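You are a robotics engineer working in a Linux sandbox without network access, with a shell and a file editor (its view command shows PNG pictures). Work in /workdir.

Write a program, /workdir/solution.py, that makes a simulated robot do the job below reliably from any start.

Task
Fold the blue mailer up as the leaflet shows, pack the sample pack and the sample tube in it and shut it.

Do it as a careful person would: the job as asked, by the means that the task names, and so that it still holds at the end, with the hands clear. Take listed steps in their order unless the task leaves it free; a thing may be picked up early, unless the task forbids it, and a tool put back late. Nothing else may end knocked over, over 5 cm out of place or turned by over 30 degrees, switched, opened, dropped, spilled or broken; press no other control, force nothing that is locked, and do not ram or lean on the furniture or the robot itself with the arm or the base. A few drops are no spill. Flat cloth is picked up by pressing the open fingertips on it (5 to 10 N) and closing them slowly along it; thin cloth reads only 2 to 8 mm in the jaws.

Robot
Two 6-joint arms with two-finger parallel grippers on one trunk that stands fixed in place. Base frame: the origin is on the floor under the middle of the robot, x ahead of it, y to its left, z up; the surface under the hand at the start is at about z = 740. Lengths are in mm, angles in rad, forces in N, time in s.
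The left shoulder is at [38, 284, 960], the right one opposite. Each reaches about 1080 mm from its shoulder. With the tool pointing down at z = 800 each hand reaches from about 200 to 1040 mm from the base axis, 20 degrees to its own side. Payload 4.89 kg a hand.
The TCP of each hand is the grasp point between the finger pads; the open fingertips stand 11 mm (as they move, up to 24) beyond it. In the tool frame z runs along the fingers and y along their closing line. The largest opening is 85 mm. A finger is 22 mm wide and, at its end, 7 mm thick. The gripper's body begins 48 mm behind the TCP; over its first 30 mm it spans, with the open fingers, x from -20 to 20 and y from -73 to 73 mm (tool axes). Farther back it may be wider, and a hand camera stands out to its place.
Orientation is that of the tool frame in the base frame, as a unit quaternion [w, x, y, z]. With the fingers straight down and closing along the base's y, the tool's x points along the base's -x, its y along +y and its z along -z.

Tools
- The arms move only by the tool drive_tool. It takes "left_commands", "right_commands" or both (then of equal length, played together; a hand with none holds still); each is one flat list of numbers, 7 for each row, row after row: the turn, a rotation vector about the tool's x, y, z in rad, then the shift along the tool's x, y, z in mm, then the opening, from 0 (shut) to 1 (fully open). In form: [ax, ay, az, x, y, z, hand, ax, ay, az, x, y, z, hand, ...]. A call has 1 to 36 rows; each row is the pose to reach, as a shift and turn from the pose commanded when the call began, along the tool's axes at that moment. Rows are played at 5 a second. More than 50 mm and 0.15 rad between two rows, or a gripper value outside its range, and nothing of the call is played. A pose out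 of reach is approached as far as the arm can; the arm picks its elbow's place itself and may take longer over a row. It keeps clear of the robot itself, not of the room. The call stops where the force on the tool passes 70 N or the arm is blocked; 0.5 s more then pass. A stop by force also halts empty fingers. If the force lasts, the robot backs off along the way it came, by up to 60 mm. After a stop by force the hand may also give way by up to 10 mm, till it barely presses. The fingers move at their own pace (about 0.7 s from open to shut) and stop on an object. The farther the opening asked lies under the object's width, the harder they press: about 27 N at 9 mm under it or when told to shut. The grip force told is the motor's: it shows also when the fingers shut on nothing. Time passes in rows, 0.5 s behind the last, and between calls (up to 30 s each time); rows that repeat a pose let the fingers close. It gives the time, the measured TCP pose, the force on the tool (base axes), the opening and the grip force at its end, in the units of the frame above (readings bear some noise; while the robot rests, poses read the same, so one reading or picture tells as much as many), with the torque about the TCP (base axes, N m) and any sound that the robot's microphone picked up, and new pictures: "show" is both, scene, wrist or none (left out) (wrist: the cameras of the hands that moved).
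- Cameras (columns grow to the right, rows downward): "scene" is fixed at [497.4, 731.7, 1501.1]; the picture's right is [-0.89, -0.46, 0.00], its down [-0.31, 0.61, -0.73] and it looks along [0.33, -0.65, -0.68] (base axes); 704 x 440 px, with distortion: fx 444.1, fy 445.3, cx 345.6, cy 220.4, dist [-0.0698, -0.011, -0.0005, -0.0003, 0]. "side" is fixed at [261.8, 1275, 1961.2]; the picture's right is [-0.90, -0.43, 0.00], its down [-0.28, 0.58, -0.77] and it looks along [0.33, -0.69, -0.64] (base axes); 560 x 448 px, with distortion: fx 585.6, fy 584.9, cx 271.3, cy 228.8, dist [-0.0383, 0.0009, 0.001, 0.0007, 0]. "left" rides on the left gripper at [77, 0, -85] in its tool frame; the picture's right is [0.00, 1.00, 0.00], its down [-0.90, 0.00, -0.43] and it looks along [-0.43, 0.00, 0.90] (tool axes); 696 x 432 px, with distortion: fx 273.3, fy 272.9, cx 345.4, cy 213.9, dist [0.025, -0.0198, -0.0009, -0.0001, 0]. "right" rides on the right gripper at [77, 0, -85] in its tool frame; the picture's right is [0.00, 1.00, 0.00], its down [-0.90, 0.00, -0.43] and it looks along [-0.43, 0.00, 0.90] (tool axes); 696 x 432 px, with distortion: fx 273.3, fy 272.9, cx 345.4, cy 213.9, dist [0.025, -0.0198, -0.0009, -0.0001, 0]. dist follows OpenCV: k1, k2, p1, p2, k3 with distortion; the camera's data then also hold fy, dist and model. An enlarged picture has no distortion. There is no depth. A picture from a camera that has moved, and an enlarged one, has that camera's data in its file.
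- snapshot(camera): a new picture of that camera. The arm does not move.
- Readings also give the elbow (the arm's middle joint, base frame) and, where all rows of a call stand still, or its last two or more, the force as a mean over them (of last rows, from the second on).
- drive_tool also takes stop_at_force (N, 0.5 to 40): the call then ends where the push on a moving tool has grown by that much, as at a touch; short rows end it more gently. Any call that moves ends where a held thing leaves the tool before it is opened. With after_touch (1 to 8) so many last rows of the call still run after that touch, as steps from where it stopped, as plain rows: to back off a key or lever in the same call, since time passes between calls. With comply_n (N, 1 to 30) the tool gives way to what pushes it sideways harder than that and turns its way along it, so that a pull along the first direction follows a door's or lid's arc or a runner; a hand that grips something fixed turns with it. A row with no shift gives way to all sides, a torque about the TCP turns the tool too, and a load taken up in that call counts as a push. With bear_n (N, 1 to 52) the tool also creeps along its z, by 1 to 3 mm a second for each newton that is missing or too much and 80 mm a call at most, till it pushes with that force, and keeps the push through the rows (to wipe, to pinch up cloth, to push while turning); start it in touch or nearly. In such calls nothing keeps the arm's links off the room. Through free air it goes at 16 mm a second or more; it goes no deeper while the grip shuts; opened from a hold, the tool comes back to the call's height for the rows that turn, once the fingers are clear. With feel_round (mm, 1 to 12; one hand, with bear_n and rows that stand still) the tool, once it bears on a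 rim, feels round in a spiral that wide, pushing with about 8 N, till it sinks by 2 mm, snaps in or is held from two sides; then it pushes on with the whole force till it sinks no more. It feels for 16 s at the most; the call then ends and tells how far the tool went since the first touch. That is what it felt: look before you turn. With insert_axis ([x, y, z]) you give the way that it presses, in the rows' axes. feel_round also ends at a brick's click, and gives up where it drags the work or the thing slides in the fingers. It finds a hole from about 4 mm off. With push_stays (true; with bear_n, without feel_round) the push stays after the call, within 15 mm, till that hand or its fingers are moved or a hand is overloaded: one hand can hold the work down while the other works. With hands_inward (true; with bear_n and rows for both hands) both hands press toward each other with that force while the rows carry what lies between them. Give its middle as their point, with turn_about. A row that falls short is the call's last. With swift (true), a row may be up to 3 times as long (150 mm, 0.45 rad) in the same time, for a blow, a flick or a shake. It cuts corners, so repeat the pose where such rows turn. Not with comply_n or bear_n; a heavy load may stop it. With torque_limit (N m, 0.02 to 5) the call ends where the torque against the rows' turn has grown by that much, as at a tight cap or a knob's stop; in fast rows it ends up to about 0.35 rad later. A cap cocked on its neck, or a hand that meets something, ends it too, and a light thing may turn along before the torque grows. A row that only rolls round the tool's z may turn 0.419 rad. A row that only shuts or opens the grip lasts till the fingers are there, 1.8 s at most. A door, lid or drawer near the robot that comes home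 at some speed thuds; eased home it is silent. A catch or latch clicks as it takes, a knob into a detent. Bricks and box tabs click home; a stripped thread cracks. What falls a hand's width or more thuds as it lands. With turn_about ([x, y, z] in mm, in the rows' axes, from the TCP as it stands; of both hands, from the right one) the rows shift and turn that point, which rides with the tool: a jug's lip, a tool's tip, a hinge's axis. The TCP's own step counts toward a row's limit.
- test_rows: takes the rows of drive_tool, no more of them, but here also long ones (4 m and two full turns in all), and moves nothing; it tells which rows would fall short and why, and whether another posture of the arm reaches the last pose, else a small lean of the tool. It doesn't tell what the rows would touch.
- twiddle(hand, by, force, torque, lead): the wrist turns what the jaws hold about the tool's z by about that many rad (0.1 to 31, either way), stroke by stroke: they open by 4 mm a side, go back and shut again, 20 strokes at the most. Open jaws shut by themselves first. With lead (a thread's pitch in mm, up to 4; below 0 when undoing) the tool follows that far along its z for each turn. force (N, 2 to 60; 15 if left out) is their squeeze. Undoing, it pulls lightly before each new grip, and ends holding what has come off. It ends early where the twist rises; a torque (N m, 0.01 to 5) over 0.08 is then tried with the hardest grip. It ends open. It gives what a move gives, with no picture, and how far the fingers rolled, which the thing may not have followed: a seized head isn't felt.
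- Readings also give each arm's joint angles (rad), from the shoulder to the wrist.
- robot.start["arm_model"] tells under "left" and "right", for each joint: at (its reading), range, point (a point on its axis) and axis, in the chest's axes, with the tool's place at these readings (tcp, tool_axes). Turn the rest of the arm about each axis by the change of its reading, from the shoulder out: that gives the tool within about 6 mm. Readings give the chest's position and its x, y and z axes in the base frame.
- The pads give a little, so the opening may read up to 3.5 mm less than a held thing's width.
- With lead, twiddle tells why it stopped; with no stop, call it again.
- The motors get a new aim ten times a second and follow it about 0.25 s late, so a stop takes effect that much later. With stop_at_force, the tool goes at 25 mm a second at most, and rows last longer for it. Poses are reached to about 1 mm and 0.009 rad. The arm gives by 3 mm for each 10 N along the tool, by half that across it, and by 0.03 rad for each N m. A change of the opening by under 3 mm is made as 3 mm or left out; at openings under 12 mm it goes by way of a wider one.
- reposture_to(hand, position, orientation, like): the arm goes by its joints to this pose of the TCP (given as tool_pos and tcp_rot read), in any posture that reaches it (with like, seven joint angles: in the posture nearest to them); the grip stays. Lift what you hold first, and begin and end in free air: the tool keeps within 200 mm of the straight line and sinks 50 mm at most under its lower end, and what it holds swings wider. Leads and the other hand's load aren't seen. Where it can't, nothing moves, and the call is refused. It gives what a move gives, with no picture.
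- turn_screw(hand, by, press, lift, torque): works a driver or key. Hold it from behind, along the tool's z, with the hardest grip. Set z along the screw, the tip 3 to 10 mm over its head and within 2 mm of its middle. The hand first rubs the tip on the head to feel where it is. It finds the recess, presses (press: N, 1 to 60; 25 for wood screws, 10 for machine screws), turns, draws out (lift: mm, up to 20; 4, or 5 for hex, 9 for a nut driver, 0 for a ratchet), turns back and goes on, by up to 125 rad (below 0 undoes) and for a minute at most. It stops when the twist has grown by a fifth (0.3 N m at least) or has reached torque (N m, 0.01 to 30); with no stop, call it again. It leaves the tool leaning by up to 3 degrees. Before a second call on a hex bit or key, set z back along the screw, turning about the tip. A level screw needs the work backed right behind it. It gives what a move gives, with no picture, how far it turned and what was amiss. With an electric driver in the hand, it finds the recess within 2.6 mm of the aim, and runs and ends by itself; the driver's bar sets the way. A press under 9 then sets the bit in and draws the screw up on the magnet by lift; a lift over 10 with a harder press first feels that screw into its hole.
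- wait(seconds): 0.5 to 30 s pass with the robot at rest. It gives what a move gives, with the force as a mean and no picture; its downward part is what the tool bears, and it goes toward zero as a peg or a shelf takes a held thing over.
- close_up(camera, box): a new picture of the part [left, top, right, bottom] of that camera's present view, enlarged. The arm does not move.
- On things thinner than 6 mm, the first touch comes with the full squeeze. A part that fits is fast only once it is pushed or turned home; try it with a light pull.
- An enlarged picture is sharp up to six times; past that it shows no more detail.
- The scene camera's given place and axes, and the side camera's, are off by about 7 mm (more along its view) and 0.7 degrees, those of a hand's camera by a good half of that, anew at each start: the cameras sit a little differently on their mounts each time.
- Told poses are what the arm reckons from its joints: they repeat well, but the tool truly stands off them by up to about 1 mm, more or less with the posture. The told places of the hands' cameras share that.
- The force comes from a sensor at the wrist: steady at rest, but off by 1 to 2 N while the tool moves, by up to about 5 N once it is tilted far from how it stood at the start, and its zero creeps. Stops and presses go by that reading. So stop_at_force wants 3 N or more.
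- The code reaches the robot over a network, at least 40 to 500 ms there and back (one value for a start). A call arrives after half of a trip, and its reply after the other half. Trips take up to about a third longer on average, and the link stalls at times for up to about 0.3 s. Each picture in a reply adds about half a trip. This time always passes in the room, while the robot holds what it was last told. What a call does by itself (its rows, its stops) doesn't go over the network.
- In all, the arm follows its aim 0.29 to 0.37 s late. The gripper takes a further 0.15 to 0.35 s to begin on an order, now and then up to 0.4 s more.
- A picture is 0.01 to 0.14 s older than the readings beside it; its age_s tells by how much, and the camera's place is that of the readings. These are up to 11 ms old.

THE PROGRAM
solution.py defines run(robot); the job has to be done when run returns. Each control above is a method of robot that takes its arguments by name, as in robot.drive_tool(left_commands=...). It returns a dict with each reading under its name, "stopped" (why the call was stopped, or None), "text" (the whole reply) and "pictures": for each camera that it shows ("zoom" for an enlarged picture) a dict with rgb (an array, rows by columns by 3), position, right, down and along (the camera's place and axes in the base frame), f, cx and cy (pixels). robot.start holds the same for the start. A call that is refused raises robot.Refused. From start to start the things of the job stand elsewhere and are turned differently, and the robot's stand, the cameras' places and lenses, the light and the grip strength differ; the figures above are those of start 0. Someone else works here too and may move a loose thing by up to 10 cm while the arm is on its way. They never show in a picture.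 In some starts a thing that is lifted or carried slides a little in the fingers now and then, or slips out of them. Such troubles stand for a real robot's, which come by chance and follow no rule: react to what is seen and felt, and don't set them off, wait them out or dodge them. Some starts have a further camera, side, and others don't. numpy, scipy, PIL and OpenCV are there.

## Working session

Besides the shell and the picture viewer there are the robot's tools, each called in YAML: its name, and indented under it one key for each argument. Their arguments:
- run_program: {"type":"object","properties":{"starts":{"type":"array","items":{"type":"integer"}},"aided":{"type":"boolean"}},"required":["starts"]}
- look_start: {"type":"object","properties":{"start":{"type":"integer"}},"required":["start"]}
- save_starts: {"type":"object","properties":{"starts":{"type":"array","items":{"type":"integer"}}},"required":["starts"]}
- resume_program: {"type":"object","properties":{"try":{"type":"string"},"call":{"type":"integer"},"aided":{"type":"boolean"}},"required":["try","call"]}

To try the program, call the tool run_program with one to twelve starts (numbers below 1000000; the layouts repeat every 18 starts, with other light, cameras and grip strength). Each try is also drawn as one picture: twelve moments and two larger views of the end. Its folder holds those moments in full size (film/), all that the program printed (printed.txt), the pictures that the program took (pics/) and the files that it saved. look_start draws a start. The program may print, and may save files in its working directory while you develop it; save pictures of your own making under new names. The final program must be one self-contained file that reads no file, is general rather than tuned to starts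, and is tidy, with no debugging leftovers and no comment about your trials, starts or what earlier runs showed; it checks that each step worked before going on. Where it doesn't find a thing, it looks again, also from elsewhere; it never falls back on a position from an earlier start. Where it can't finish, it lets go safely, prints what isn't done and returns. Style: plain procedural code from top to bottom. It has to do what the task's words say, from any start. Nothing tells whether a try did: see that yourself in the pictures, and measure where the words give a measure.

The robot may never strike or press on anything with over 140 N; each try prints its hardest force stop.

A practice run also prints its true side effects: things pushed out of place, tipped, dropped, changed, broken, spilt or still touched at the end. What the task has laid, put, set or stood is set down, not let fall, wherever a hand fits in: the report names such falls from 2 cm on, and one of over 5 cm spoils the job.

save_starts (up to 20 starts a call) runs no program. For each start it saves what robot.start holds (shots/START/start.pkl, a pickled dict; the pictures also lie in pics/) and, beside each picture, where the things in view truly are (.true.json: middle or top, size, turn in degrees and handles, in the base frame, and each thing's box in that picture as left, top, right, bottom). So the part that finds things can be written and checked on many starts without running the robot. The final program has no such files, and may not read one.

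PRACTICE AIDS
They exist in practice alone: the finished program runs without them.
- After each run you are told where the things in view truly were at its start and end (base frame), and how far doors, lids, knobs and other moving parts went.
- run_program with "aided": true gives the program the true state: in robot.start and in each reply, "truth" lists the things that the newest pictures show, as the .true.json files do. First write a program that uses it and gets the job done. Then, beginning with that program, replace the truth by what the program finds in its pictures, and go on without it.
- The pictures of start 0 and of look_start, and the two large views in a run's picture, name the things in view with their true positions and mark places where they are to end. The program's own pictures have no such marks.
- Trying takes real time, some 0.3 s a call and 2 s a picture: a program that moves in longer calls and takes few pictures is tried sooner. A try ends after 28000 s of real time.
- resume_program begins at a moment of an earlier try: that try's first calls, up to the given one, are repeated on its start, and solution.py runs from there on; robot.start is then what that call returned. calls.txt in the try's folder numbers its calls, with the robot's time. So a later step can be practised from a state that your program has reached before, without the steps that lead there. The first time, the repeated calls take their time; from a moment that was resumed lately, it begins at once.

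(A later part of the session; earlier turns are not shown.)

```bash
cd /workdir && ls && cat mk.sh && wc -l src/*.py
```

```text
__pycache__
a0.py
a1.py
a2.py
a3.py
a4.py
a5.py
cmd.pkl
kin.py
lg.sh
lg2.sh
lib.py
m1.py
m2.py
m3.py
mk.sh
ms.py
mysim.py
pics
real.py
runs
shots
solution.py
src
start0
states
steps.py
t.py
tmp1.py
vis.py
vt.py
vt2.py
vt3.py
vt4.py
vt5.py
#!/bin/bash
# mk.sh [dev [extra python]]
cd /workdir; cat src/p?_*.py > solution.py
if [ "$1" = dev ]; then cat src/dev_tail.py >> solution.py; echo "$2" >> solution.py; fi
python -c "import ast;ast.parse(open('solution.py').read())"; wc -l solution.py
   78 src/dev_tail.py
  147 src/p1_head.py
  240 src/p2_vision.py
  235 src/p3_motion.py
  155 src/p4_items.py
  459 src/p5_steps.py
 1314 total
```

```bash
cd /workdir && cat src/p1_head.py src/p2*.py
```

```text
"""Folds the blue mailer, packs the sample tube and the sample pack in it and shuts it.

The mailer's frame: u to its right, v toward its lid, z up from the table, origin under the middle of its base.
A side s is -1 (left) or +1 (right), for hands and for parts of the mailer alike. Angles are in degrees.
Card springs back to about half of what it was bent, so flaps that must stay up are bent well past upright.
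"""
import re
from itertools import combinations_with_replacement

import cv2
import numpy as np
from scipy.spatial import cKDTree
from scipy.spatial.transform import Rotation

HAND = {-1: 'left', 1: 'right'}
SIDES = (-1, 1)
TABLE = 740.0
UP = (0, 0, 1)
DOWN = (0, 0, -1)
FRONT = (0, -1, 0)
CAMERA_ON_TOOL = (77, 0, -85)
CARRY = 16
EAR_UP = 60
BLANK_MIDDLE = (0, 62, 0)

# How far behind the table's edge the base lies: while the front wall overhangs it, and while the side flaps do.
FOLDING, OVERHANGING = 80, 20

# Fingertips in two opposite notches of the flat blank's outline cage it.
CORNER_PAIRS = [((-170.5, 70), (170.5, -70)), ((-170.5, -70), (170.5, 70)),
                ((-170.5, -70), (104.5, 245)), ((-104.5, 245), (170.5, -70))]

# For each thing to pack: its size; the size, depth and height of its coloured part; how high and how tightly it is
# gripped; and the fingertips' place and lean where it is let go in the box.
PACK, TUBE = 'sample pack', 'sample tube'
ITEMS = {TUBE: dict(length=136, width=26, colour=(120, 22), flanks=(3, 11), seen_at=12,
                    grip=4, squeeze=6, berth=(8, 33, 15), lean=25),
         PACK: dict(length=85, width=52, colour=(85, 52), flanks=(17, 17), seen_at=10,
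                    grip=9, squeeze=5, berth=(20, -13, 24), lean=0)}

# What is known at the moment: the last reply, each hand's commanded pose, the mailer's pose and folds, and so on.
now = {}


class Failed(Exception):
    """A step did not do what it should."""


# ---------------------------------------------------------------- geometry

def vec(*values):
    return np.array(values, float)


def unit(v):
    return np.asarray(v, float) / np.linalg.norm(v)


def cos_sin(degrees):
    return np.cos(np.radians(degrees)), np.sin(np.radians(degrees))


def wrap(degrees):
    return (degrees + 180) % 360 - 180


def turn(axis, degrees):
    return Rotation.from_rotvec(np.asarray(axis, float) * np.radians(degrees)).as_matrix()


def axes(z, x):
    """The rotation with this z axis and an x axis as near to x as can be."""
    z = unit(z)
    x = unit(x - z * (z @ x))
    return np.column_stack([x, np.cross(z, x), z])


def to_base(points, place=None):
    """From the mailer's frame, as it lies at place = (x, y, yaw), to the base frame."""
    x, y, yaw = now['place'] if place is None else place
    return np.asarray(points, float) @ turn(UP, yaw).T + (x, y, TABLE)


def to_mailer(points, place=None):
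    x, y, yaw = now['place'] if place is None else place
    return (np.asarray(points, float) - (x, y, TABLE)) @ turn(UP, yaw)


def rectangle(u0, u1, v0, v1):
    return [(u0, v0), (u1, v0), (u1, v1), (u0, v1)]


def make_panels():
    """The flat blank: for each panel its parent, a point of its crease, the way it leads off, and its outline."""
    ear = [(100, 64.5), (154, 65), (158, 68), (158, 106), (135, 120), (100, 122)]
    wing = [(92, 126), (102, 127), (112, 133), (127, 149), (146, 180), (146, 217), (92, 237)]
    half_tuck = [(87.5, 244), (87.5, 281), (84.8, 291), (77.5, 298.3), (67.5, 301)]
    table = [('base', None, (0, 0), (0, 0), rectangle(-103.2, 103.2, -61.4, 61.4)),
             ('front wall', 'base', (0, -61.4), (0, -1), rectangle(-100.5, 100.5, -124.4, -61.4)),
             ('back wall', 'base', (0, 61.4), (0, 1), rectangle(-100.5, 100.5, 61.4, 124.4)),
             ('lid', 'back wall', (0, 124.4), (0, 1), rectangle(-92, 92, 124.4, 244)),
             ('tuck', 'lid', (0, 244), (0, 1), half_tuck + [(-u, v) for u, v in half_tuck[::-1]])]
    for s in SIDES:
        side = HAND[s] + ' '
        for name, parent, crease, outline in (
                ('front ear', 'front wall', 100, [(u, -v) for u, v in ear]),
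                ('back ear', 'back wall', 100, ear),
                ('wing', 'lid', 92, wing),
                ('outer wall', 'base', 103.2, rectangle(103.2, 166.4, -62, 62)),
                ('wall top', side + 'outer wall', 166.4, rectangle(166.4, 173, -58, 58)),
                ('inner wall', side + 'wall top', 173, [(173, -58), (235, -55), (235, 55), (173, 58)])):
            table.append((side + name, parent, (s * crease, 0), (s, 0), [(s * u, v) for u, v in outline]))
    panels = {}
    for name, parent, pivot, way, outline in table:
        corners = np.array(outline, float)
        along = np.roll(corners, -1, 0) - corners
        normals = along[:, ::-1] * (1, -1) / np.linalg.norm(along, axis=1)[:, None]
        normals *= np.sign(((corners - corners.mean(0)) * normals).sum(1))[:, None]
        rim = [(*(a + d * f), *n) for a, d, n in zip(corners, along, normals)
               for count in [int(np.linalg.norm(d) / 6)] for f in (np.arange(count) + 0.5) / max(count, 1)]
        panels[name] = dict(parent=parent, pivot=vec(*pivot, 0), axis=vec(way[1], -way[0], 0),
                            corners=corners, normals=normals, rim=np.array(rim))
    for name, panel in panels.items():
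        beyond = panel['rim'][:, :2] + 0.3 * panel['rim'][:, 2:]
        joined = [covers(other, beyond) for key, other in panels.items() if name == other['parent'] or key == panel['parent']]
        panel['cut'] = ~np.any(joined, 0)
    return panels


def covers(panel, points):
    """Which of these points of the flat blank lie on the panel."""
    return (points @ panel['normals'].T <= (panel['corners'] * panel['normals']).sum(1) + 0.6).all(1)


def panel_poses(place, folds):
    """For each panel the rotation and shift that take its flat coordinates to the base frame."""
    poses = {'base': (turn(UP, place[2]), vec(place[0], place[1], TABLE + 1.5))}
    for name, panel in PANELS.items():
        if panel['parent']:
            rotation, origin = poses[panel['parent']]
            folded = rotation @ turn(panel['axis'], folds[name])
            poses[name] = (folded, origin + (rotation - folded) @ panel['pivot'])
    return poses


PANELS = make_panels()
CREASES = [name for name in PANELS if name != 'base']


# ---------------------------------------------------------------- seeing

def make_view(side, picture):
    """A hand camera's picture with its colour maps."""
    red, green, blue = cv2.GaussianBlur(picture['rgb'].astype(np.float32), (0, 0), 0.6).transpose(2, 0, 1)
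    purity = np.where(blue > green, (blue - red) / (blue + red + 20), 0)
    dark = (np.maximum(np.maximum(red, green), blue) < 52) & (green - red < 14) & (purity < 0.4)
    maps = {'purity': purity, 'blueness': blue - (red + green) / 2, 'dark': dark,
            'grey': np.minimum(np.minimum(red, green), blue),
            PACK: (green - blue > 0.35 * green + 15) & (red > 0.95 * green) & (red < 1.5 * green),
            TUBE: (red - green > 0.11 * red + 6) & (green - blue < 0.9 * (red - green)) & (blue < 1.1 * green + 5)}
    return dict(picture, side=side, **{name: values.astype(np.float32) for name, values in maps.items()})


def camera(view, mount=None):
    """The camera's place and axes (columns: right, down, along), corrected for how it sits on its mount."""
    mount = now['mount'][view['side']] if mount is None else mount
    told = np.column_stack([view['right'], view['down'], view['along']])
    return view['position'] + told @ mount[:3], told @ turn(mount[3:], 1)


def project(view, points, mount=None):
    position, rotation = camera(view, mount)
    local = (points - position) @ rotation
    depth = np.maximum(local[..., 2], 1e-3)
    x, y = local[..., 0] / depth, local[..., 1] / depth
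    k1, k2, p1, p2, k3 = view.get('dist', np.zeros(5))
    r2 = np.minimum(x * x + y * y, 2.5)
    scale = 1 + r2 * (k1 + r2 * (k2 + r2 * k3))
    x, y = x * scale + 2 * p1 * x * y + p2 * (r2 + 2 * x * x), y * scale + p1 * (r2 + 2 * y * y) + 2 * p2 * x * y
    return np.clip(np.stack([view['f'] * x + view['cx'], view.get('fy', view['f']) * y + view['cy']], -1), -9e3, 9e3)


def read(view, layer, pixels):
    """A colour map's values at a 2-D array of pixels; outside the picture all counts as dark."""
    return cv2.remap(view[layer], pixels.astype(np.float32), None, cv2.INTER_LINEAR, borderValue=float(layer == 'dark'))


def hidden_by(poses, eye, points):
    """For the ray to each point and each panel: the share of the way at which they meet (inf if they don't)."""
    shares = []
    for name, (rotation, origin) in poses.items():
        start, way = (eye - origin) @ rotation, (points - eye) @ rotation
        share = -start[2] / np.where(np.abs(way[:, 2]) < 1e-9, 1e-9, way[:, 2])
        hit = (share > 0) & covers(PANELS[name], start[:2] + share[:, None] * way[:, :2])
        shares.append(np.where(hit, share, np.inf))
    return np.array(shares)


def visible_edges(view, poses, mount=None):
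    """Points where the blue should end in this view: on the outline, and on cut edges that face the camera.

    Gives their panels' numbers, their flat coordinates, their places and a step outward from each.
    """
    eye = camera(view, mount)[0]
    parts = []
    for number, (name, (rotation, origin)) in enumerate(poses.items()):
        rim = PANELS[name]['rim']
        facing = unit(eye - origin - rotation[:, :2] @ rim[:, :2].mean(0)) @ rotation[:, 2]
        flat = np.column_stack([rim[:, :2], np.full(len(rim), 1.5 * np.sign(facing))])
        parts.append((np.full(len(rim), number), flat, flat @ rotation.T + origin, rim[:, 2:] @ rotation[:, :2].T,
                      np.cross(rim[:, 2:] @ rotation[:, :2].T, rotation[:, 2]), PANELS[name]['cut'],
                      np.full(len(rim), abs(facing) > 0.15)))
    number, flat, points, outward, tangent, cut, broad = (np.concatenate(part) for part in zip(*parts))
    ray = (points - eye) / np.linalg.norm(points - eye, axis=1)[:, None]
    step = np.cross(ray, tangent)
    step *= (np.sign((step * outward).sum(1)) / (np.linalg.norm(step, axis=1) + 1e-9))[:, None]
    on_outline = np.all([np.isinf(hidden_by(poses, eye, points + far * step)).all(0) for far in (2.2, 5)], 0)
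    in_front = (hidden_by(poses, eye, points) > 0.995).all(0) & (hidden_by(poses, eye, points + 3 * step) > 1.03).all(0)
    keep = broad & (on_outline | (cut & in_front & ((outward * ray).sum(1) < -0.35)))
    return number[keep], flat[keep], points[keep], step[keep]


def match_edges(view, points, step, reach, mount=None):
    """Looks across each edge, reach pixels to either side, for the nearest place where the blue ends.

    Gives the pixels found, the directions looked along, whether one was found and whether one could have been.
    """
    pixels = project(view, points, mount)
    across = project(view, points + step, mount) - pixels
    across /= np.linalg.norm(across, axis=1)[:, None] + 1e-9
    offsets = np.arange(-reach - 3, reach + 3.1, 0.5)
    lines = pixels[:, None] + offsets[:, None] * across[:, None]
    blueness, purity, dark = (read(view, layer, lines) for layer in ('blueness', 'purity', 'dark'))
    at = np.arange(6, len(offsets) - 6)
    before, fall, after = (blueness[:, at + k - 1] - blueness[:, at + k + 1] for k in (-1, 0, 1))
    beyond = np.min([purity[:, at + k] for k in range(1, 6)], 0)
    good = ((fall > 7) & (fall >= before) & (fall > after) & (purity[:, at - 5] > 0.27)
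            & (beyond < 0.6 * purity[:, at - 5]) & (dark[:, at + 6] < 0.5))
    best = np.argmin(np.where(good, np.abs(offsets[at]), np.inf), 1)
    pick = np.arange(len(pixels)), best
    fine = 0.25 * (after[pick] - before[pick]) / np.maximum(2 * fall[pick] - before[pick] - after[pick], 1e-6)
    found = pixels + (offsets[at][best] + fine)[:, None] * across
    middle = len(offsets) // 2
    return found, across, good[pick], dark[:, middle - 6:middle + 7].max(1) < 0.5


def support(views, place, folds, reach=2):
    """How many edge points of the model the pictures bear out, and how many they could."""
    poses = panel_poses(place, folds)
    seen = total = 0
    for view in views:
        _, _, points, step = visible_edges(view, poses)
        if len(points):
            _, _, found, free = match_edges(view, points, step, reach)
            seen, total = seen + (found & free).sum(), total + free.sum()
    return seen, total


def fit(views, place, folds, mount_play=0.0):
    """Moves the model, its folds and (with mount_play) the cameras till its edges lie on those in the pictures."""
    def unpack(x):
        return panel_poses(x[:3], dict(zip(CREASES, x[3:-12]))), {-1: x[-12:-6], 1: x[-6:]}

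    def misses(x):
        poses, mounts = unpack(x)
        rotations, origins = (np.array(part) for part in zip(*poses.values()))
        return np.concatenate([((project(view, np.einsum('nij,nj->ni', rotations[number], flat) + origins[number],
                                         mounts[view['side']]) - found) * across).sum(1)
                               for view, number, flat, found, across in matches])

    prior = np.r_[place, [folds[name] for name in CREASES], now['mount'][-1], now['mount'][1]]
    play = np.r_[30, 30, 10, [now['play'][name] for name in CREASES], np.tile([4, 4, 4, 0.4, 0.4, 0.4], 2) * mount_play]
    free = np.flatnonzero(play)
    x = prior.copy()
    for reach in (14, 9, 6, 4, 3, 2):
        poses, mounts = unpack(x)
        matches = []
        for view in views:
            number, flat, points, step = visible_edges(view, poses, mounts[view['side']])
            if len(points):
                found, across, ok, _ = match_edges(view, points, step, reach, mounts[view['side']])
                matches.append((view, number[ok], flat[ok], found[ok], across[ok]))
        if sum(len(match[1]) for match in matches) < 20:
            break
        miss = misses(x)
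        slopes = np.column_stack([(misses(x + 0.01 * np.eye(len(x))[i]) - miss) / 0.01 for i in free])
        change = np.zeros(len(free))
        for _ in range(5):
            weight = 0.5 / (1 + ((miss + slopes @ change) / (0.3 * reach)) ** 2)
            change = -np.linalg.solve(slopes.T * weight @ slopes + np.diag(play[free] ** -2.0),
                                      slopes.T * weight @ miss + (x - prior)[free] / play[free] ** 2)
        x[free] += change
    return x[:3], dict(zip(CREASES, x[3:-12])), unpack(x)[1]


def search(views, place, folds, shift, swing):
    """The rough pose, within shift mm and swing degrees of place, at which the model covers the blue best."""
    poses = panel_poses((0, 0, 0), folds)
    inside, rims = [], []
    for name, (rotation, origin) in poses.items():
        rim = PANELS[name]['rim'][::4]
        inside.append((rim[:, :2] - 3 * rim[:, 2:]) @ rotation[:, :2].T + origin)
        rims.append((rim[:, :2] + 14 * rim[:, 2:]) @ rotation[:, :2].T + origin)
    inside, rims = np.concatenate(inside), np.concatenate(rims)
    steps = np.arange(-shift, shift + 1, 14)
    shifts = np.array([(place[0] + dx, place[1] + dy, 0) for dx in steps for dy in steps])
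    best = (-np.inf, place)
    for yaw in place[2] + np.arange(-swing, swing + 1, 7.5):
        score = np.zeros(len(shifts))
        spin = turn(UP, yaw)
        for view in views:
            eye = (camera(view)[0] - (place[0], place[1], 0)) @ spin
            outside = rims[np.isinf(hidden_by(poses, eye, rims)).all(0)]
            for points, sign in ((inside, 1), (outside, -1)):
                pixels = project(view, shifts[:, None] + points @ spin.T)
                is_blue = read(view, 'purity', pixels) > 0.27
                score += sign * ((2 * is_blue - 1) * (1 - read(view, 'dark', pixels))).sum(1)
        if score.max() > best[0]:
            best = (score.max(), vec(*shifts[score.argmax(), :2], wrap(yaw)))
    return best[1]


def carried_by(crease):
    carried = [crease]
    for name in CREASES:
        if PANELS[name]['parent'] in carried:
            carried.append(name)
    return carried


def scan(views, place, folds, crease):
    """The angle of one crease that the pictures bear out best."""
    angles = np.arange(-9, 118, 3.0)
    seen, total = np.transpose([support(views, place, {**folds, crease: angle}, 4) for angle in angles])
    return angles[np.argmax(seen - 2 * (total - seen) - 0.12 * np.abs(angles - folds[crease]))]


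def ground(centre, span, spacing, height):
    """A level square grid of points about a centre, at a height over the table."""
    steps = np.arange(-span, span + 0.1, spacing)
    return np.dstack([*np.meshgrid(centre[0] + steps, centre[1] + steps), np.full((len(steps),) * 2, TABLE + height)])


def find_edge(views):
    """The x of the table's near edge, from cameras that stand over the table; None if it is not seen."""
    points = ground((640, 0), 330, 1, 0)[::6, 180:480]
    found = []
    for view in views:
        pixels = project(view, points)
        grey = read(view, 'grey', pixels)
        unseen = (read(view, 'purity', pixels) > 0.27) | (pixels < 0).any(2) | (pixels > view['rgb'].shape[1::-1]).any(2)
        rise = np.where(cv2.dilate(unseen.astype(np.uint8), np.ones((1, 15)))[:, 2:-2], 0, grey[:, 4:] - grey[:, :-4])
        found.extend(points[0, 2 + rise.argmax(1), 0][rise.max(1) > 35])
    found = np.array(found)
    agreeing = max((found[np.abs(found - x) < 3] for x in found), key=len, default=[])
    return agreeing.mean() if len(agreeing) >= 30 else None


def find_item(views, name, centre, span, lifted=0):
    """Where the pack or the tube is, as (x, y, yaw), within span of centre; None if it is not seen whole."""
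    item = ITEMS[name]
    points = ground(centre, span, 1.5, lifted + item['seen_at'])
    sightings = []
    for view in views:
        mask = (read(view, name, project(view, points)) > 0.5).astype(np.uint8)
        mask = cv2.morphologyEx(cv2.morphologyEx(mask, cv2.MORPH_CLOSE, np.ones((9, 9))), cv2.MORPH_OPEN, np.ones((3, 3)))
        patches = sorted(cv2.findContours(mask, cv2.RETR_EXTERNAL, cv2.CHAIN_APPROX_NONE)[0], key=len)[-6:]
        # Glare may cut the colour in two, so pairs of patches are tried as well.
        for first, second in combinations_with_replacement(patches, 2):
            columns, rows = np.concatenate([first, second])[:, 0].T
            (x, y), (length, width), yaw = cv2.minAreaRect(points[rows, columns, :2].astype(np.float32))
            area = cv2.contourArea(first) + (0 if second is first else cv2.contourArea(second))
            if width > length:
                length, width, yaw = width, length, yaw + 90
            ray = (vec(x, y, points[0, 0, 2]) - camera(view)[0]) @ turn(UP, yaw)
            slant = np.abs(ray[:2] / ray[2])
            excess = vec(length, width) - item['colour'] - item['flanks'] * slant
            if abs(excess[0]) < 11 and -11 < excess[1] < (45 if lifted else 11) and 1.5 ** 2 * area > 0.4 * length * width:
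                sightings.append((np.linalg.norm(ray) + 20 * np.abs(excess).sum() * (second is not first), x, y, yaw))
    return vec(*min(sightings)[1:]) if sightings else None


def coloured_share(views, name, place, half_length, half_width, height):
    """The share of a level rectangle about a place that shows the colour of the pack or the tube."""
    u, v = np.meshgrid(np.linspace(-half_length, half_length, 60), np.linspace(-half_width, half_width, 40))
    points = to_base(np.dstack([u, v, np.full(u.shape, height)]), place)
    return max(read(view, name, project(view, points)).mean() for view in views)
```

```bash
cd /workdir && cat src/p3*.py src/p4*.py
```

```text
# ---------------------------------------------------------------- moving
# A hand's pose is (position, rotation, opening) in the base frame.

def finger_length(opening):
    """How far the fingertips stand beyond the TCP."""
    return np.sqrt(57.5 ** 2 - (opening / 2 - 5.7) ** 2) - 33


def tips_at(point, z=DOWN, x=FRONT, opening=0, facing=None, back=0, place=None):
    """The pose that has the fingertips at a point, with these tool axes, all in the mailer's frame.

    With facing, it is the fingers' side that faces this way, back mm behind their end, that touches the point.
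    """
    place = now['place'] if place is None else place
    rotation = axes(z, x)
    point = point + (back - finger_length(opening)) * rotation[:, 2]
    if facing is not None:
        across = np.abs(facing @ rotation)
        point = point - vec(*facing) * (11 * across[0] + (opening / 2 + (6.5 if back < 7 else 12.5)) * across[1])
    return to_base(point, place), turn(UP, place[2]) @ rotation, opening


def shifted(pose, du=0, dv=0, dz=0):
    return pose[0] + turn(UP, now['place'][2]) @ (du, dv, dz), pose[1], pose[2]


def lifted(s, height=160):
    """The hand's present pose, raised to at least this height over the table."""
    return within_reach(s, shifted(now['pose'][s], dz=max(0, TABLE + height - now['pose'][s][0][2])))


def viewpoint(s, eye, target):
    """The pose at which a hand's camera looks from eye to target, both given as if the mailer lay squarely."""
    square = (*(to_base(BLANK_MIDDLE)[:2] - (BLANK_MIDDLE[1], 0)), -90)
    along = unit(vec(*target) - eye)
    below = axes(along, DOWN)[:, 0]
    rotation = turn(UP, -90) @ axes(along + 0.24 * below, below)
    return within_reach(s, (to_base(eye, square) - rotation @ CAMERA_ON_TOOL, rotation, 85))


def shoulder(s):
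    return vec(60, -420 * s, 960)


def spare_reach(s, pose):
    """By how much the arm could stretch further at this pose."""
    z = pose[1][:, 2]
    wrist = pose[0] - 242 * z - shoulder(s)
    heading = np.arctan2(wrist[1], wrist[0]) - s * np.arcsin(134 / np.hypot(*wrist[:2]))
    ahead = vec(np.cos(heading), np.sin(heading), 0)
    wrist = wrist - 100 * unit(np.cross(z, np.cross(UP, ahead)))
    return 817 - np.hypot(wrist @ ahead, wrist[2])


def within_reach(s, pose):
    """The pose, drawn in toward the shoulder as far as the arm needs."""
    while spare_reach(s, pose) < 8:
        pose = (pose[0] + 4 * unit((shoulder(s) - pose[0]) * (1, 1, 0)), *pose[1:])
    return pose


def note(reply):
    now['reply'] = reply
    now['clicks'] += sum(line.count('click') for line in reply['text'].splitlines() if 'heard' in line)


def reading(s, name):
    return now['reply'][f'{HAND[s]}_{name}']


def adopt_measured_poses():
    for s in SIDES:
        rotation = Rotation.from_quat(np.roll(reading(s, 'tcp_rot'), -1)).as_matrix()
        now['pose'][s] = (vec(*reading(s, 'tool_pos')), rotation, now['pose'][s][2])


def as_row(start, pose):
    """A pose as drive_tool takes it: the turn and shift from start along its axes, and the opening."""
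    return [*Rotation.from_matrix(start[1].T @ pose[1]).as_rotvec(), *((pose[0] - start[0]) @ start[1]), pose[2] / 85]


def split_into_rows(paths, step, swing):
    longest = max(map(len, paths.values()))
    paths = {s: [now['pose'][s], *path, *path[-1:] * (longest - len(path))] for s, path in paths.items()}
    rows = []
    for i in range(longest):
        legs = {s: vec(*as_row(path[i], path[i + 1])) for s, path in paths.items()}
        count = int(max(max(np.linalg.norm(leg[:3]) / swing, np.linalg.norm(leg[3:6]) / step) for leg in legs.values())) + 1
        for share in np.arange(1, count + 1) / count:
            rows.append({s: (path[i][0] + share * (path[i + 1][0] - path[i][0]),
                             path[i][1] @ Rotation.from_rotvec(share * legs[s][:3]).as_matrix(), path[i + 1][2])
                         for s, path in paths.items()})
    return rows


def move(paths, step=40, swing=0.14, show='none', **options):
    """Takes each hand through its list of poses, in step. Gives whether a touch ended the move early."""
    rows, restarts = split_into_rows(paths, step, swing), 0
    while rows:
        batch, before = rows[:36], dict(now['pose'])
        commands = {HAND[s] + '_commands': [float(value) for row in batch for value in as_row(before[s], row[s])]
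                    for s in batch[0]}
        note(now['robot'].drive_tool(show=show if len(rows) <= 36 else 'none', **commands, **options))
        now['pose'].update(batch[-1])
        stopped = now['reply']['stopped']
        if 'out of reach' in now['reply']['text']:
            adopt_measured_poses()
            raise Failed('a pose is out of reach')
        if not stopped:
            rows = rows[36:]
            continue
        row = re.search(r'row (\d+)', stopped)
        done = min(int(row[1]), len(batch)) - 1 if row else len(batch) - 1
        now['pose'].update(batch[done])
        adopt_measured_poses()
        if 'held thing' in stopped and restarts < 6:
            # Card that slides off the fingers stops the arms as a lost load would; a true loss shows in the grip.
            rows = split_into_rows({s: [row.get(s, before[s]) for row in rows[done:]] for s in SIDES}, 49, 0.148)
            restarts += 1
        elif 'stop_at_force' in options:
            return True
        else:
            raise Failed('the arm was stopped: ' + stopped)
    return False


def set_opening(s, opening):
    move({s: [(*now['pose'][s][:2], opening)] * 2})


def wait(seconds):
    note(now['robot'].wait(seconds=seconds))


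def hold_down(s, pose, other_path):
    """Presses the mailer on the table with one hand's fingertips, while the other hand goes along its path."""
    move({s: [shifted(pose, dz=130), shifted(pose, dz=12)], -s: other_path})
    move({s: [shifted(pose, dz=-7)]}, step=8)
    if reading(s, 'wrist_force')[2] < 4:
        raise Failed('the hand does not bear on the mailer')


def on_card(u, v, opening, z=DOWN, x=FRONT):
    return tips_at((u, v, 3), z, x, opening, facing=DOWN)


def back_off():
    """Lets go of whatever is pinched and draws both hands back along their fingers."""
    for s in SIDES:
        position, rotation, opening = now['pose'][s]
        if position[2] < TABLE + 260:
            set_opening(s, min(85, reading(s, 'opening') + 16))
            move({s: [(position - 90 * rotation[:, 2], *now['pose'][s][1:])]}, step=20)


# ---------------------------------------------------------------- looking

def hand_views():
    return [make_view(s, now['reply']['pictures'][HAND[s]]) for s in SIDES if HAND[s] in now['reply']['pictures']]


def measure(views, expected):
    """Fits the model to the pictures, with the named creases at any angle. Gives whether they bear it out."""
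    for name in expected:
        now['play'].update({**dict.fromkeys(carried_by(name), 3), name: 6})
    for shift, swing in ((0, 0), (42, 30), (126, 60)):
        place, folds = now['place'], {**now['folds'], **expected}
        if shift:
            place = search(views, place, folds, shift, swing)
        place = fit(views, place, folds)[0]
        for name in expected:
            folds[name] = scan(views, place, folds, name)
        for _ in range(2):
            place, folds, _ = fit(views, place, folds)
        seen, total = support(views, place, folds)
        if seen > max(0.7 * total, 150):
            now.update(place=place, folds=folds, views=views)
            return True
    return False


def expect(angles):
    """Notes the creases that are about to be bent, and the angles at which they should come to rest."""
    now['unsure'].update(angles)


def look():
    """Takes the hands to where they see the mailer, and measures how it lies and how far it is folded."""
    for u, v, z in ((230, -170, 310), (260, -80, 340), (190, -220, 360)):
        move({s: [lifted(s), viewpoint(s, (s * u, v, z), (0, 10, 40))] for s in SIDES}, show='wrist')
        if measure(hand_views(), now['unsure']):
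            now['unsure'] = {}
            return
    raise Failed('the mailer cannot be made out in the pictures')


def from_above(x, y, z=340, opening=85):
    return vec(x, y, TABLE + z), axes(DOWN, (-1, 0, 0)), opening


def survey():
    """Finds the blank and the table's edge, and learns from the blank how the hand cameras sit on their mounts."""
    for x, y in ((600, 200), (680, 260), (560, 330)):
        move({s: [lifted(s, 300), from_above(x, -s * y)] for s in SIDES}, show='wrist')
        views = hand_views()
        place = fit(views, search(views, (x + 180, 0, 0), now['folds'], 252, 180), now['folds'])[0]
        seen, total = support(views, place, now['folds'], reach=5)
        if seen > max(0.7 * total, 150):
            break
    else:
        raise Failed('the mailer is not found')
    now['place'] = place
    for u, v, z in ((240, -108, 330), (290, 92, 340)):
        move({s: [viewpoint(s, (s * u, v, z), BLANK_MIDDLE)] for s in SIDES}, show='wrist')
        views += hand_views()
    for _ in range(2):
        place, _, now['mount'] = fit(views, place, now['folds'], mount_play=1)
    now.update(place=place, views=views, edge=find_edge(views[-2:]) or find_edge(views))
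    seen, total = support(views, place, now['folds'])
    if seen < 0.8 * total or now['edge'] is None:
        raise Failed('the mailer or the edge of the table cannot be made out')


def look_for(name):
    """Finds the pack or the tube on the table: in the newest pictures, or else from above, here and there."""
    spot = find_item(now['views'], name, (now['edge'] + 250, 0), 640)
    for x, y in ((60, 340), (170, 440), (170, 230), (0, 520)):
        if spot is None:
            move({s: [lifted(s, 320), from_above(now['edge'] + x, -s * y)] for s in SIDES}, show='wrist')
            spot = find_item(hand_views(), name, (now['edge'] + 250, 0), 700)
    if spot is None:
        raise Failed(f'the {name} is not found')
    return spot


# ---------------------------------------------------------------- handling the pack and the tube

def grasp_pose(s, name, spot, height, opening):
    """The pose with the jaws across a thing and their lowest corner at a height; it leans if the thing lies far off."""
    along = vec(*cos_sin(spot[2]), 0)
    along *= 1 if along @ (-1, -s, 0) > 0 else -1
    outward = unit((vec(*spot[:2], 0) - shoulder(s)) * (1, 1, 0))
    for lean in np.arange(0, 1.3, 0.1):
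        rotation = axes(DOWN + lean * (outward + along * (along @ outward)) / 2, along)
        position = vec(*spot[:2], TABLE) - finger_length(ITEMS[name]['width']) * rotation[:, 2]
        if spare_reach(s, (position + (0, 0, 45), rotation)) > 8:
            break
    corner = np.abs(rotation[2, :2]) @ (11, opening / 2 + 6.5)
    return within_reach(s, (position + (0, 0, height + corner), rotation, opening))


def holds(s, name):
    return abs(reading(s, 'opening') - ITEMS[name]['width']) < 4.5 and reading(s, 'grasp_force') > 5


def pick_up(name, spot):
    """Grips a thing and lifts it a little, following it if it has been moved. Gives the hand and where the thing lay."""
    item = ITEMS[name]
    s, wide = (1 if spot[1] < 0 else -1), item['width'] + 28
    above = grasp_pose(s, name, spot, 130, wide)
    move({s: [lifted(s, 300), within_reach(s, shifted(above, dz=150))]})
    for _ in range(8):
        for height in (130, 32):
            move({s: [grasp_pose(s, name, spot, height, wide)]}, show='wrist')
            seen = find_item(hand_views(), name, spot, 210)
            if seen is None and coloured_share(hand_views(), name, spot, *vec(*item['colour']) / 2, 17) > 0.5:
                seen = spot
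            if seen is None:
                break
            steady = np.linalg.norm((seen - spot)[:2]) < 8 and abs(wrap(2 * (seen - spot)[2])) < 12
            spot = seen
            if not steady:
                break
        else:
            move({s: [grasp_pose(s, name, spot, item['grip'], wide)]}, stop_at_force=8)
            if now['pose'][s][0][2] < grasp_pose(s, name, spot, item['grip'] + 4, wide)[0][2]:
                move({s: [grasp_pose(s, name, spot, item['grip'], item['width'] - item['squeeze'])] * 3})
                wait(0.5)
                if holds(s, name):
                    now['held'] = s
                    move({s: [shifted(now['pose'][s], dz=CARRY)]}, step=12)
                if holds(s, name):
                    return s, spot
                now['held'] = None
                set_opening(s, wide)
        move({s: [within_reach(s, shifted(now['pose'][s], dz=max(0, above[0][2] - now['pose'][s][0][2])))]})
        if seen is None and height == 130:
            raise Failed(f'the {name} is no longer where it was')
    raise Failed(f'the {name} could not be gripped')


def set_down(s):
    """Lowers what the hand holds till it touches, lets go and lifts the hand."""
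    move({s: [shifted(now['pose'][s], dz=TABLE + 14 - now['pose'][s][0][2])]}, step=4, stop_at_force=3)
    set_opening(s, min(85, reading(s, 'opening') + 16))
    now['held'] = None
    move({s: [lifted(s)]})


def footprint(name, spot, margin=0):
    half = vec(ITEMS[name]['length'], ITEMS[name]['width']) / 2 + margin
    return to_base([(a * half[0], b * half[1], 0) for a in np.linspace(-1, 1, 7) for b in (-1, 0, 1)], spot)


def free_spot(name, spot, taken):
    """The nearest place on bare table, well within reach, that keeps clear of the taken points; None if there is none."""
    s = 1 if spot[1] < 0 else -1
    spots = [vec(now['edge'] + x, -s * y, spot[2]) for x in range(110, 320, 20) for y in range(240, 440, 20)]
    for candidate in sorted(spots, key=lambda candidate: np.linalg.norm(candidate - spot)):
        around = footprint(name, candidate, 25)[None]
        bare = np.max([read(view, 'grey', project(view, around)) for view in now['views']], 0).min() > 70
        in_reach = np.linalg.norm(candidate[:2] - shoulder(s)[:2]) < 860
        if bare and in_reach and taken.query(footprint(name, candidate)[:, :2])[0].min() > 45:
            return candidate
    return None


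def carry_aside(s, name, spot, target):
    position, rotation, opening = now['pose'][s]
    move({s: [(position + (*(target - spot)[:2], 0), rotation, opening)]}, step=20)
    if not holds(s, name):
        now['held'] = None
        raise Failed(f'the {name} slipped out of the fingers')
    set_down(s)


def swept_points(places):
    """The ground that the blank and the hands round it cover at these places, for nearest-point queries."""
    outline = np.concatenate([panel['rim'][::2, :2] for panel in PANELS.values()] + [np.reshape(CORNER_PAIRS, (-1, 2)) * 1.1])
    hands = [(s * u, v) for s in SIDES for v in range(-120, 181, 15) for u in range(150, 270 - abs(v) // 2, 15)]
    points = [to_base(np.pad(outline, ((0, 0), (0, 1))), place) for place in places]
    return cKDTree(np.concatenate(points + [to_base(np.pad(hands, ((0, 0), (0, 1))), places[-1])])[:, :2])


def clear_the_way(name):
    """Moves the pack or the tube aside if it lies where the blank is to be slid and folded."""
    places = [now['place']]
    for _ in range(4):
        places += plan_slide(places[-1])[1]
    taken = swept_points(places)
    spot = look_for(name)
    if taken.query(footprint(name, spot)[:, :2])[0].min() > 18 or free_spot(name, spot, taken) is None:
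        return
    s, spot = pick_up(name, spot)
    target = free_spot(name, spot, taken)
    carry_aside(s, name, spot, spot if target is None else target)
    look()


def in_box(name):
    return coloured_share(now['views'], name, now['place'], 92, 56, 15) * 184 * 112 > 0.2 * np.prod(ITEMS[name]['colour'])


def pack(name):
    """Lays the tube along the back wall, or the pack in front of it."""
    if in_box(name):
        return
    item = ITEMS[name]
    s, spot = pick_up(name, look_for(name))
    if now['pose'][s][1][2, 2] > -0.9999:
        nearer = spot + (*(130 * unit((shoulder(s)[:2] - spot[:2]))), 0)
        carry_aside(s, name, spot, nearer)
        s, spot = pick_up(name, nearer)
    grip = now['pose'][s][2]
    u, v, z = item['berth']

    def over(u, v, z, lean=0, opening=grip):
        return tips_at((u, v, z), (0, *vec(*cos_sin(lean))[::-1] * (1, -1)), (s, 0, 0), opening)

    low = item['grip'] + CARRY
    move({s: [over(s * max(abs(to_mailer(now['pose'][s][0])[0]), 230), -10, low), over(s * 215, -30, low)]}, step=25, show='wrist')
    seen = find_item(hand_views(), name, now['pose'][s][0], 150, lifted=CARRY)
    u = -s * u - (0 if seen is None else np.clip(to_mailer((*seen[:2], 0))[0] - s * 215, -25, 25))
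    way_in = [(s * 215, -48, 94, 22), (s * 60, -48, 94, 22), (u, -36, 94, 22),
              (u, (v - 20) / 2, 62, item['lean']), (u, v, z + 16, item['lean'])]
    for points in (way_in[:1], way_in[1:], []):
        if not holds(s, name):
            now['held'] = None
            raise Failed(f'the {name} slipped out of the fingers')
        if points:
            move({s: [over(*point) for point in points]}, step=25)
    move({s: [over(u, v, z, item['lean'])]}, step=4, stop_at_force=4)
    set_opening(s, item['width'] + 7)
    now['held'] = None
    move({s: [over(*point, item['width'] + 7) for point in (*way_in[:1:-1], (u, -70, 190, 0))]}, step=25)
    look()
    if not in_box(name):
        raise Failed(f'the {name} is not seen in the box')
```

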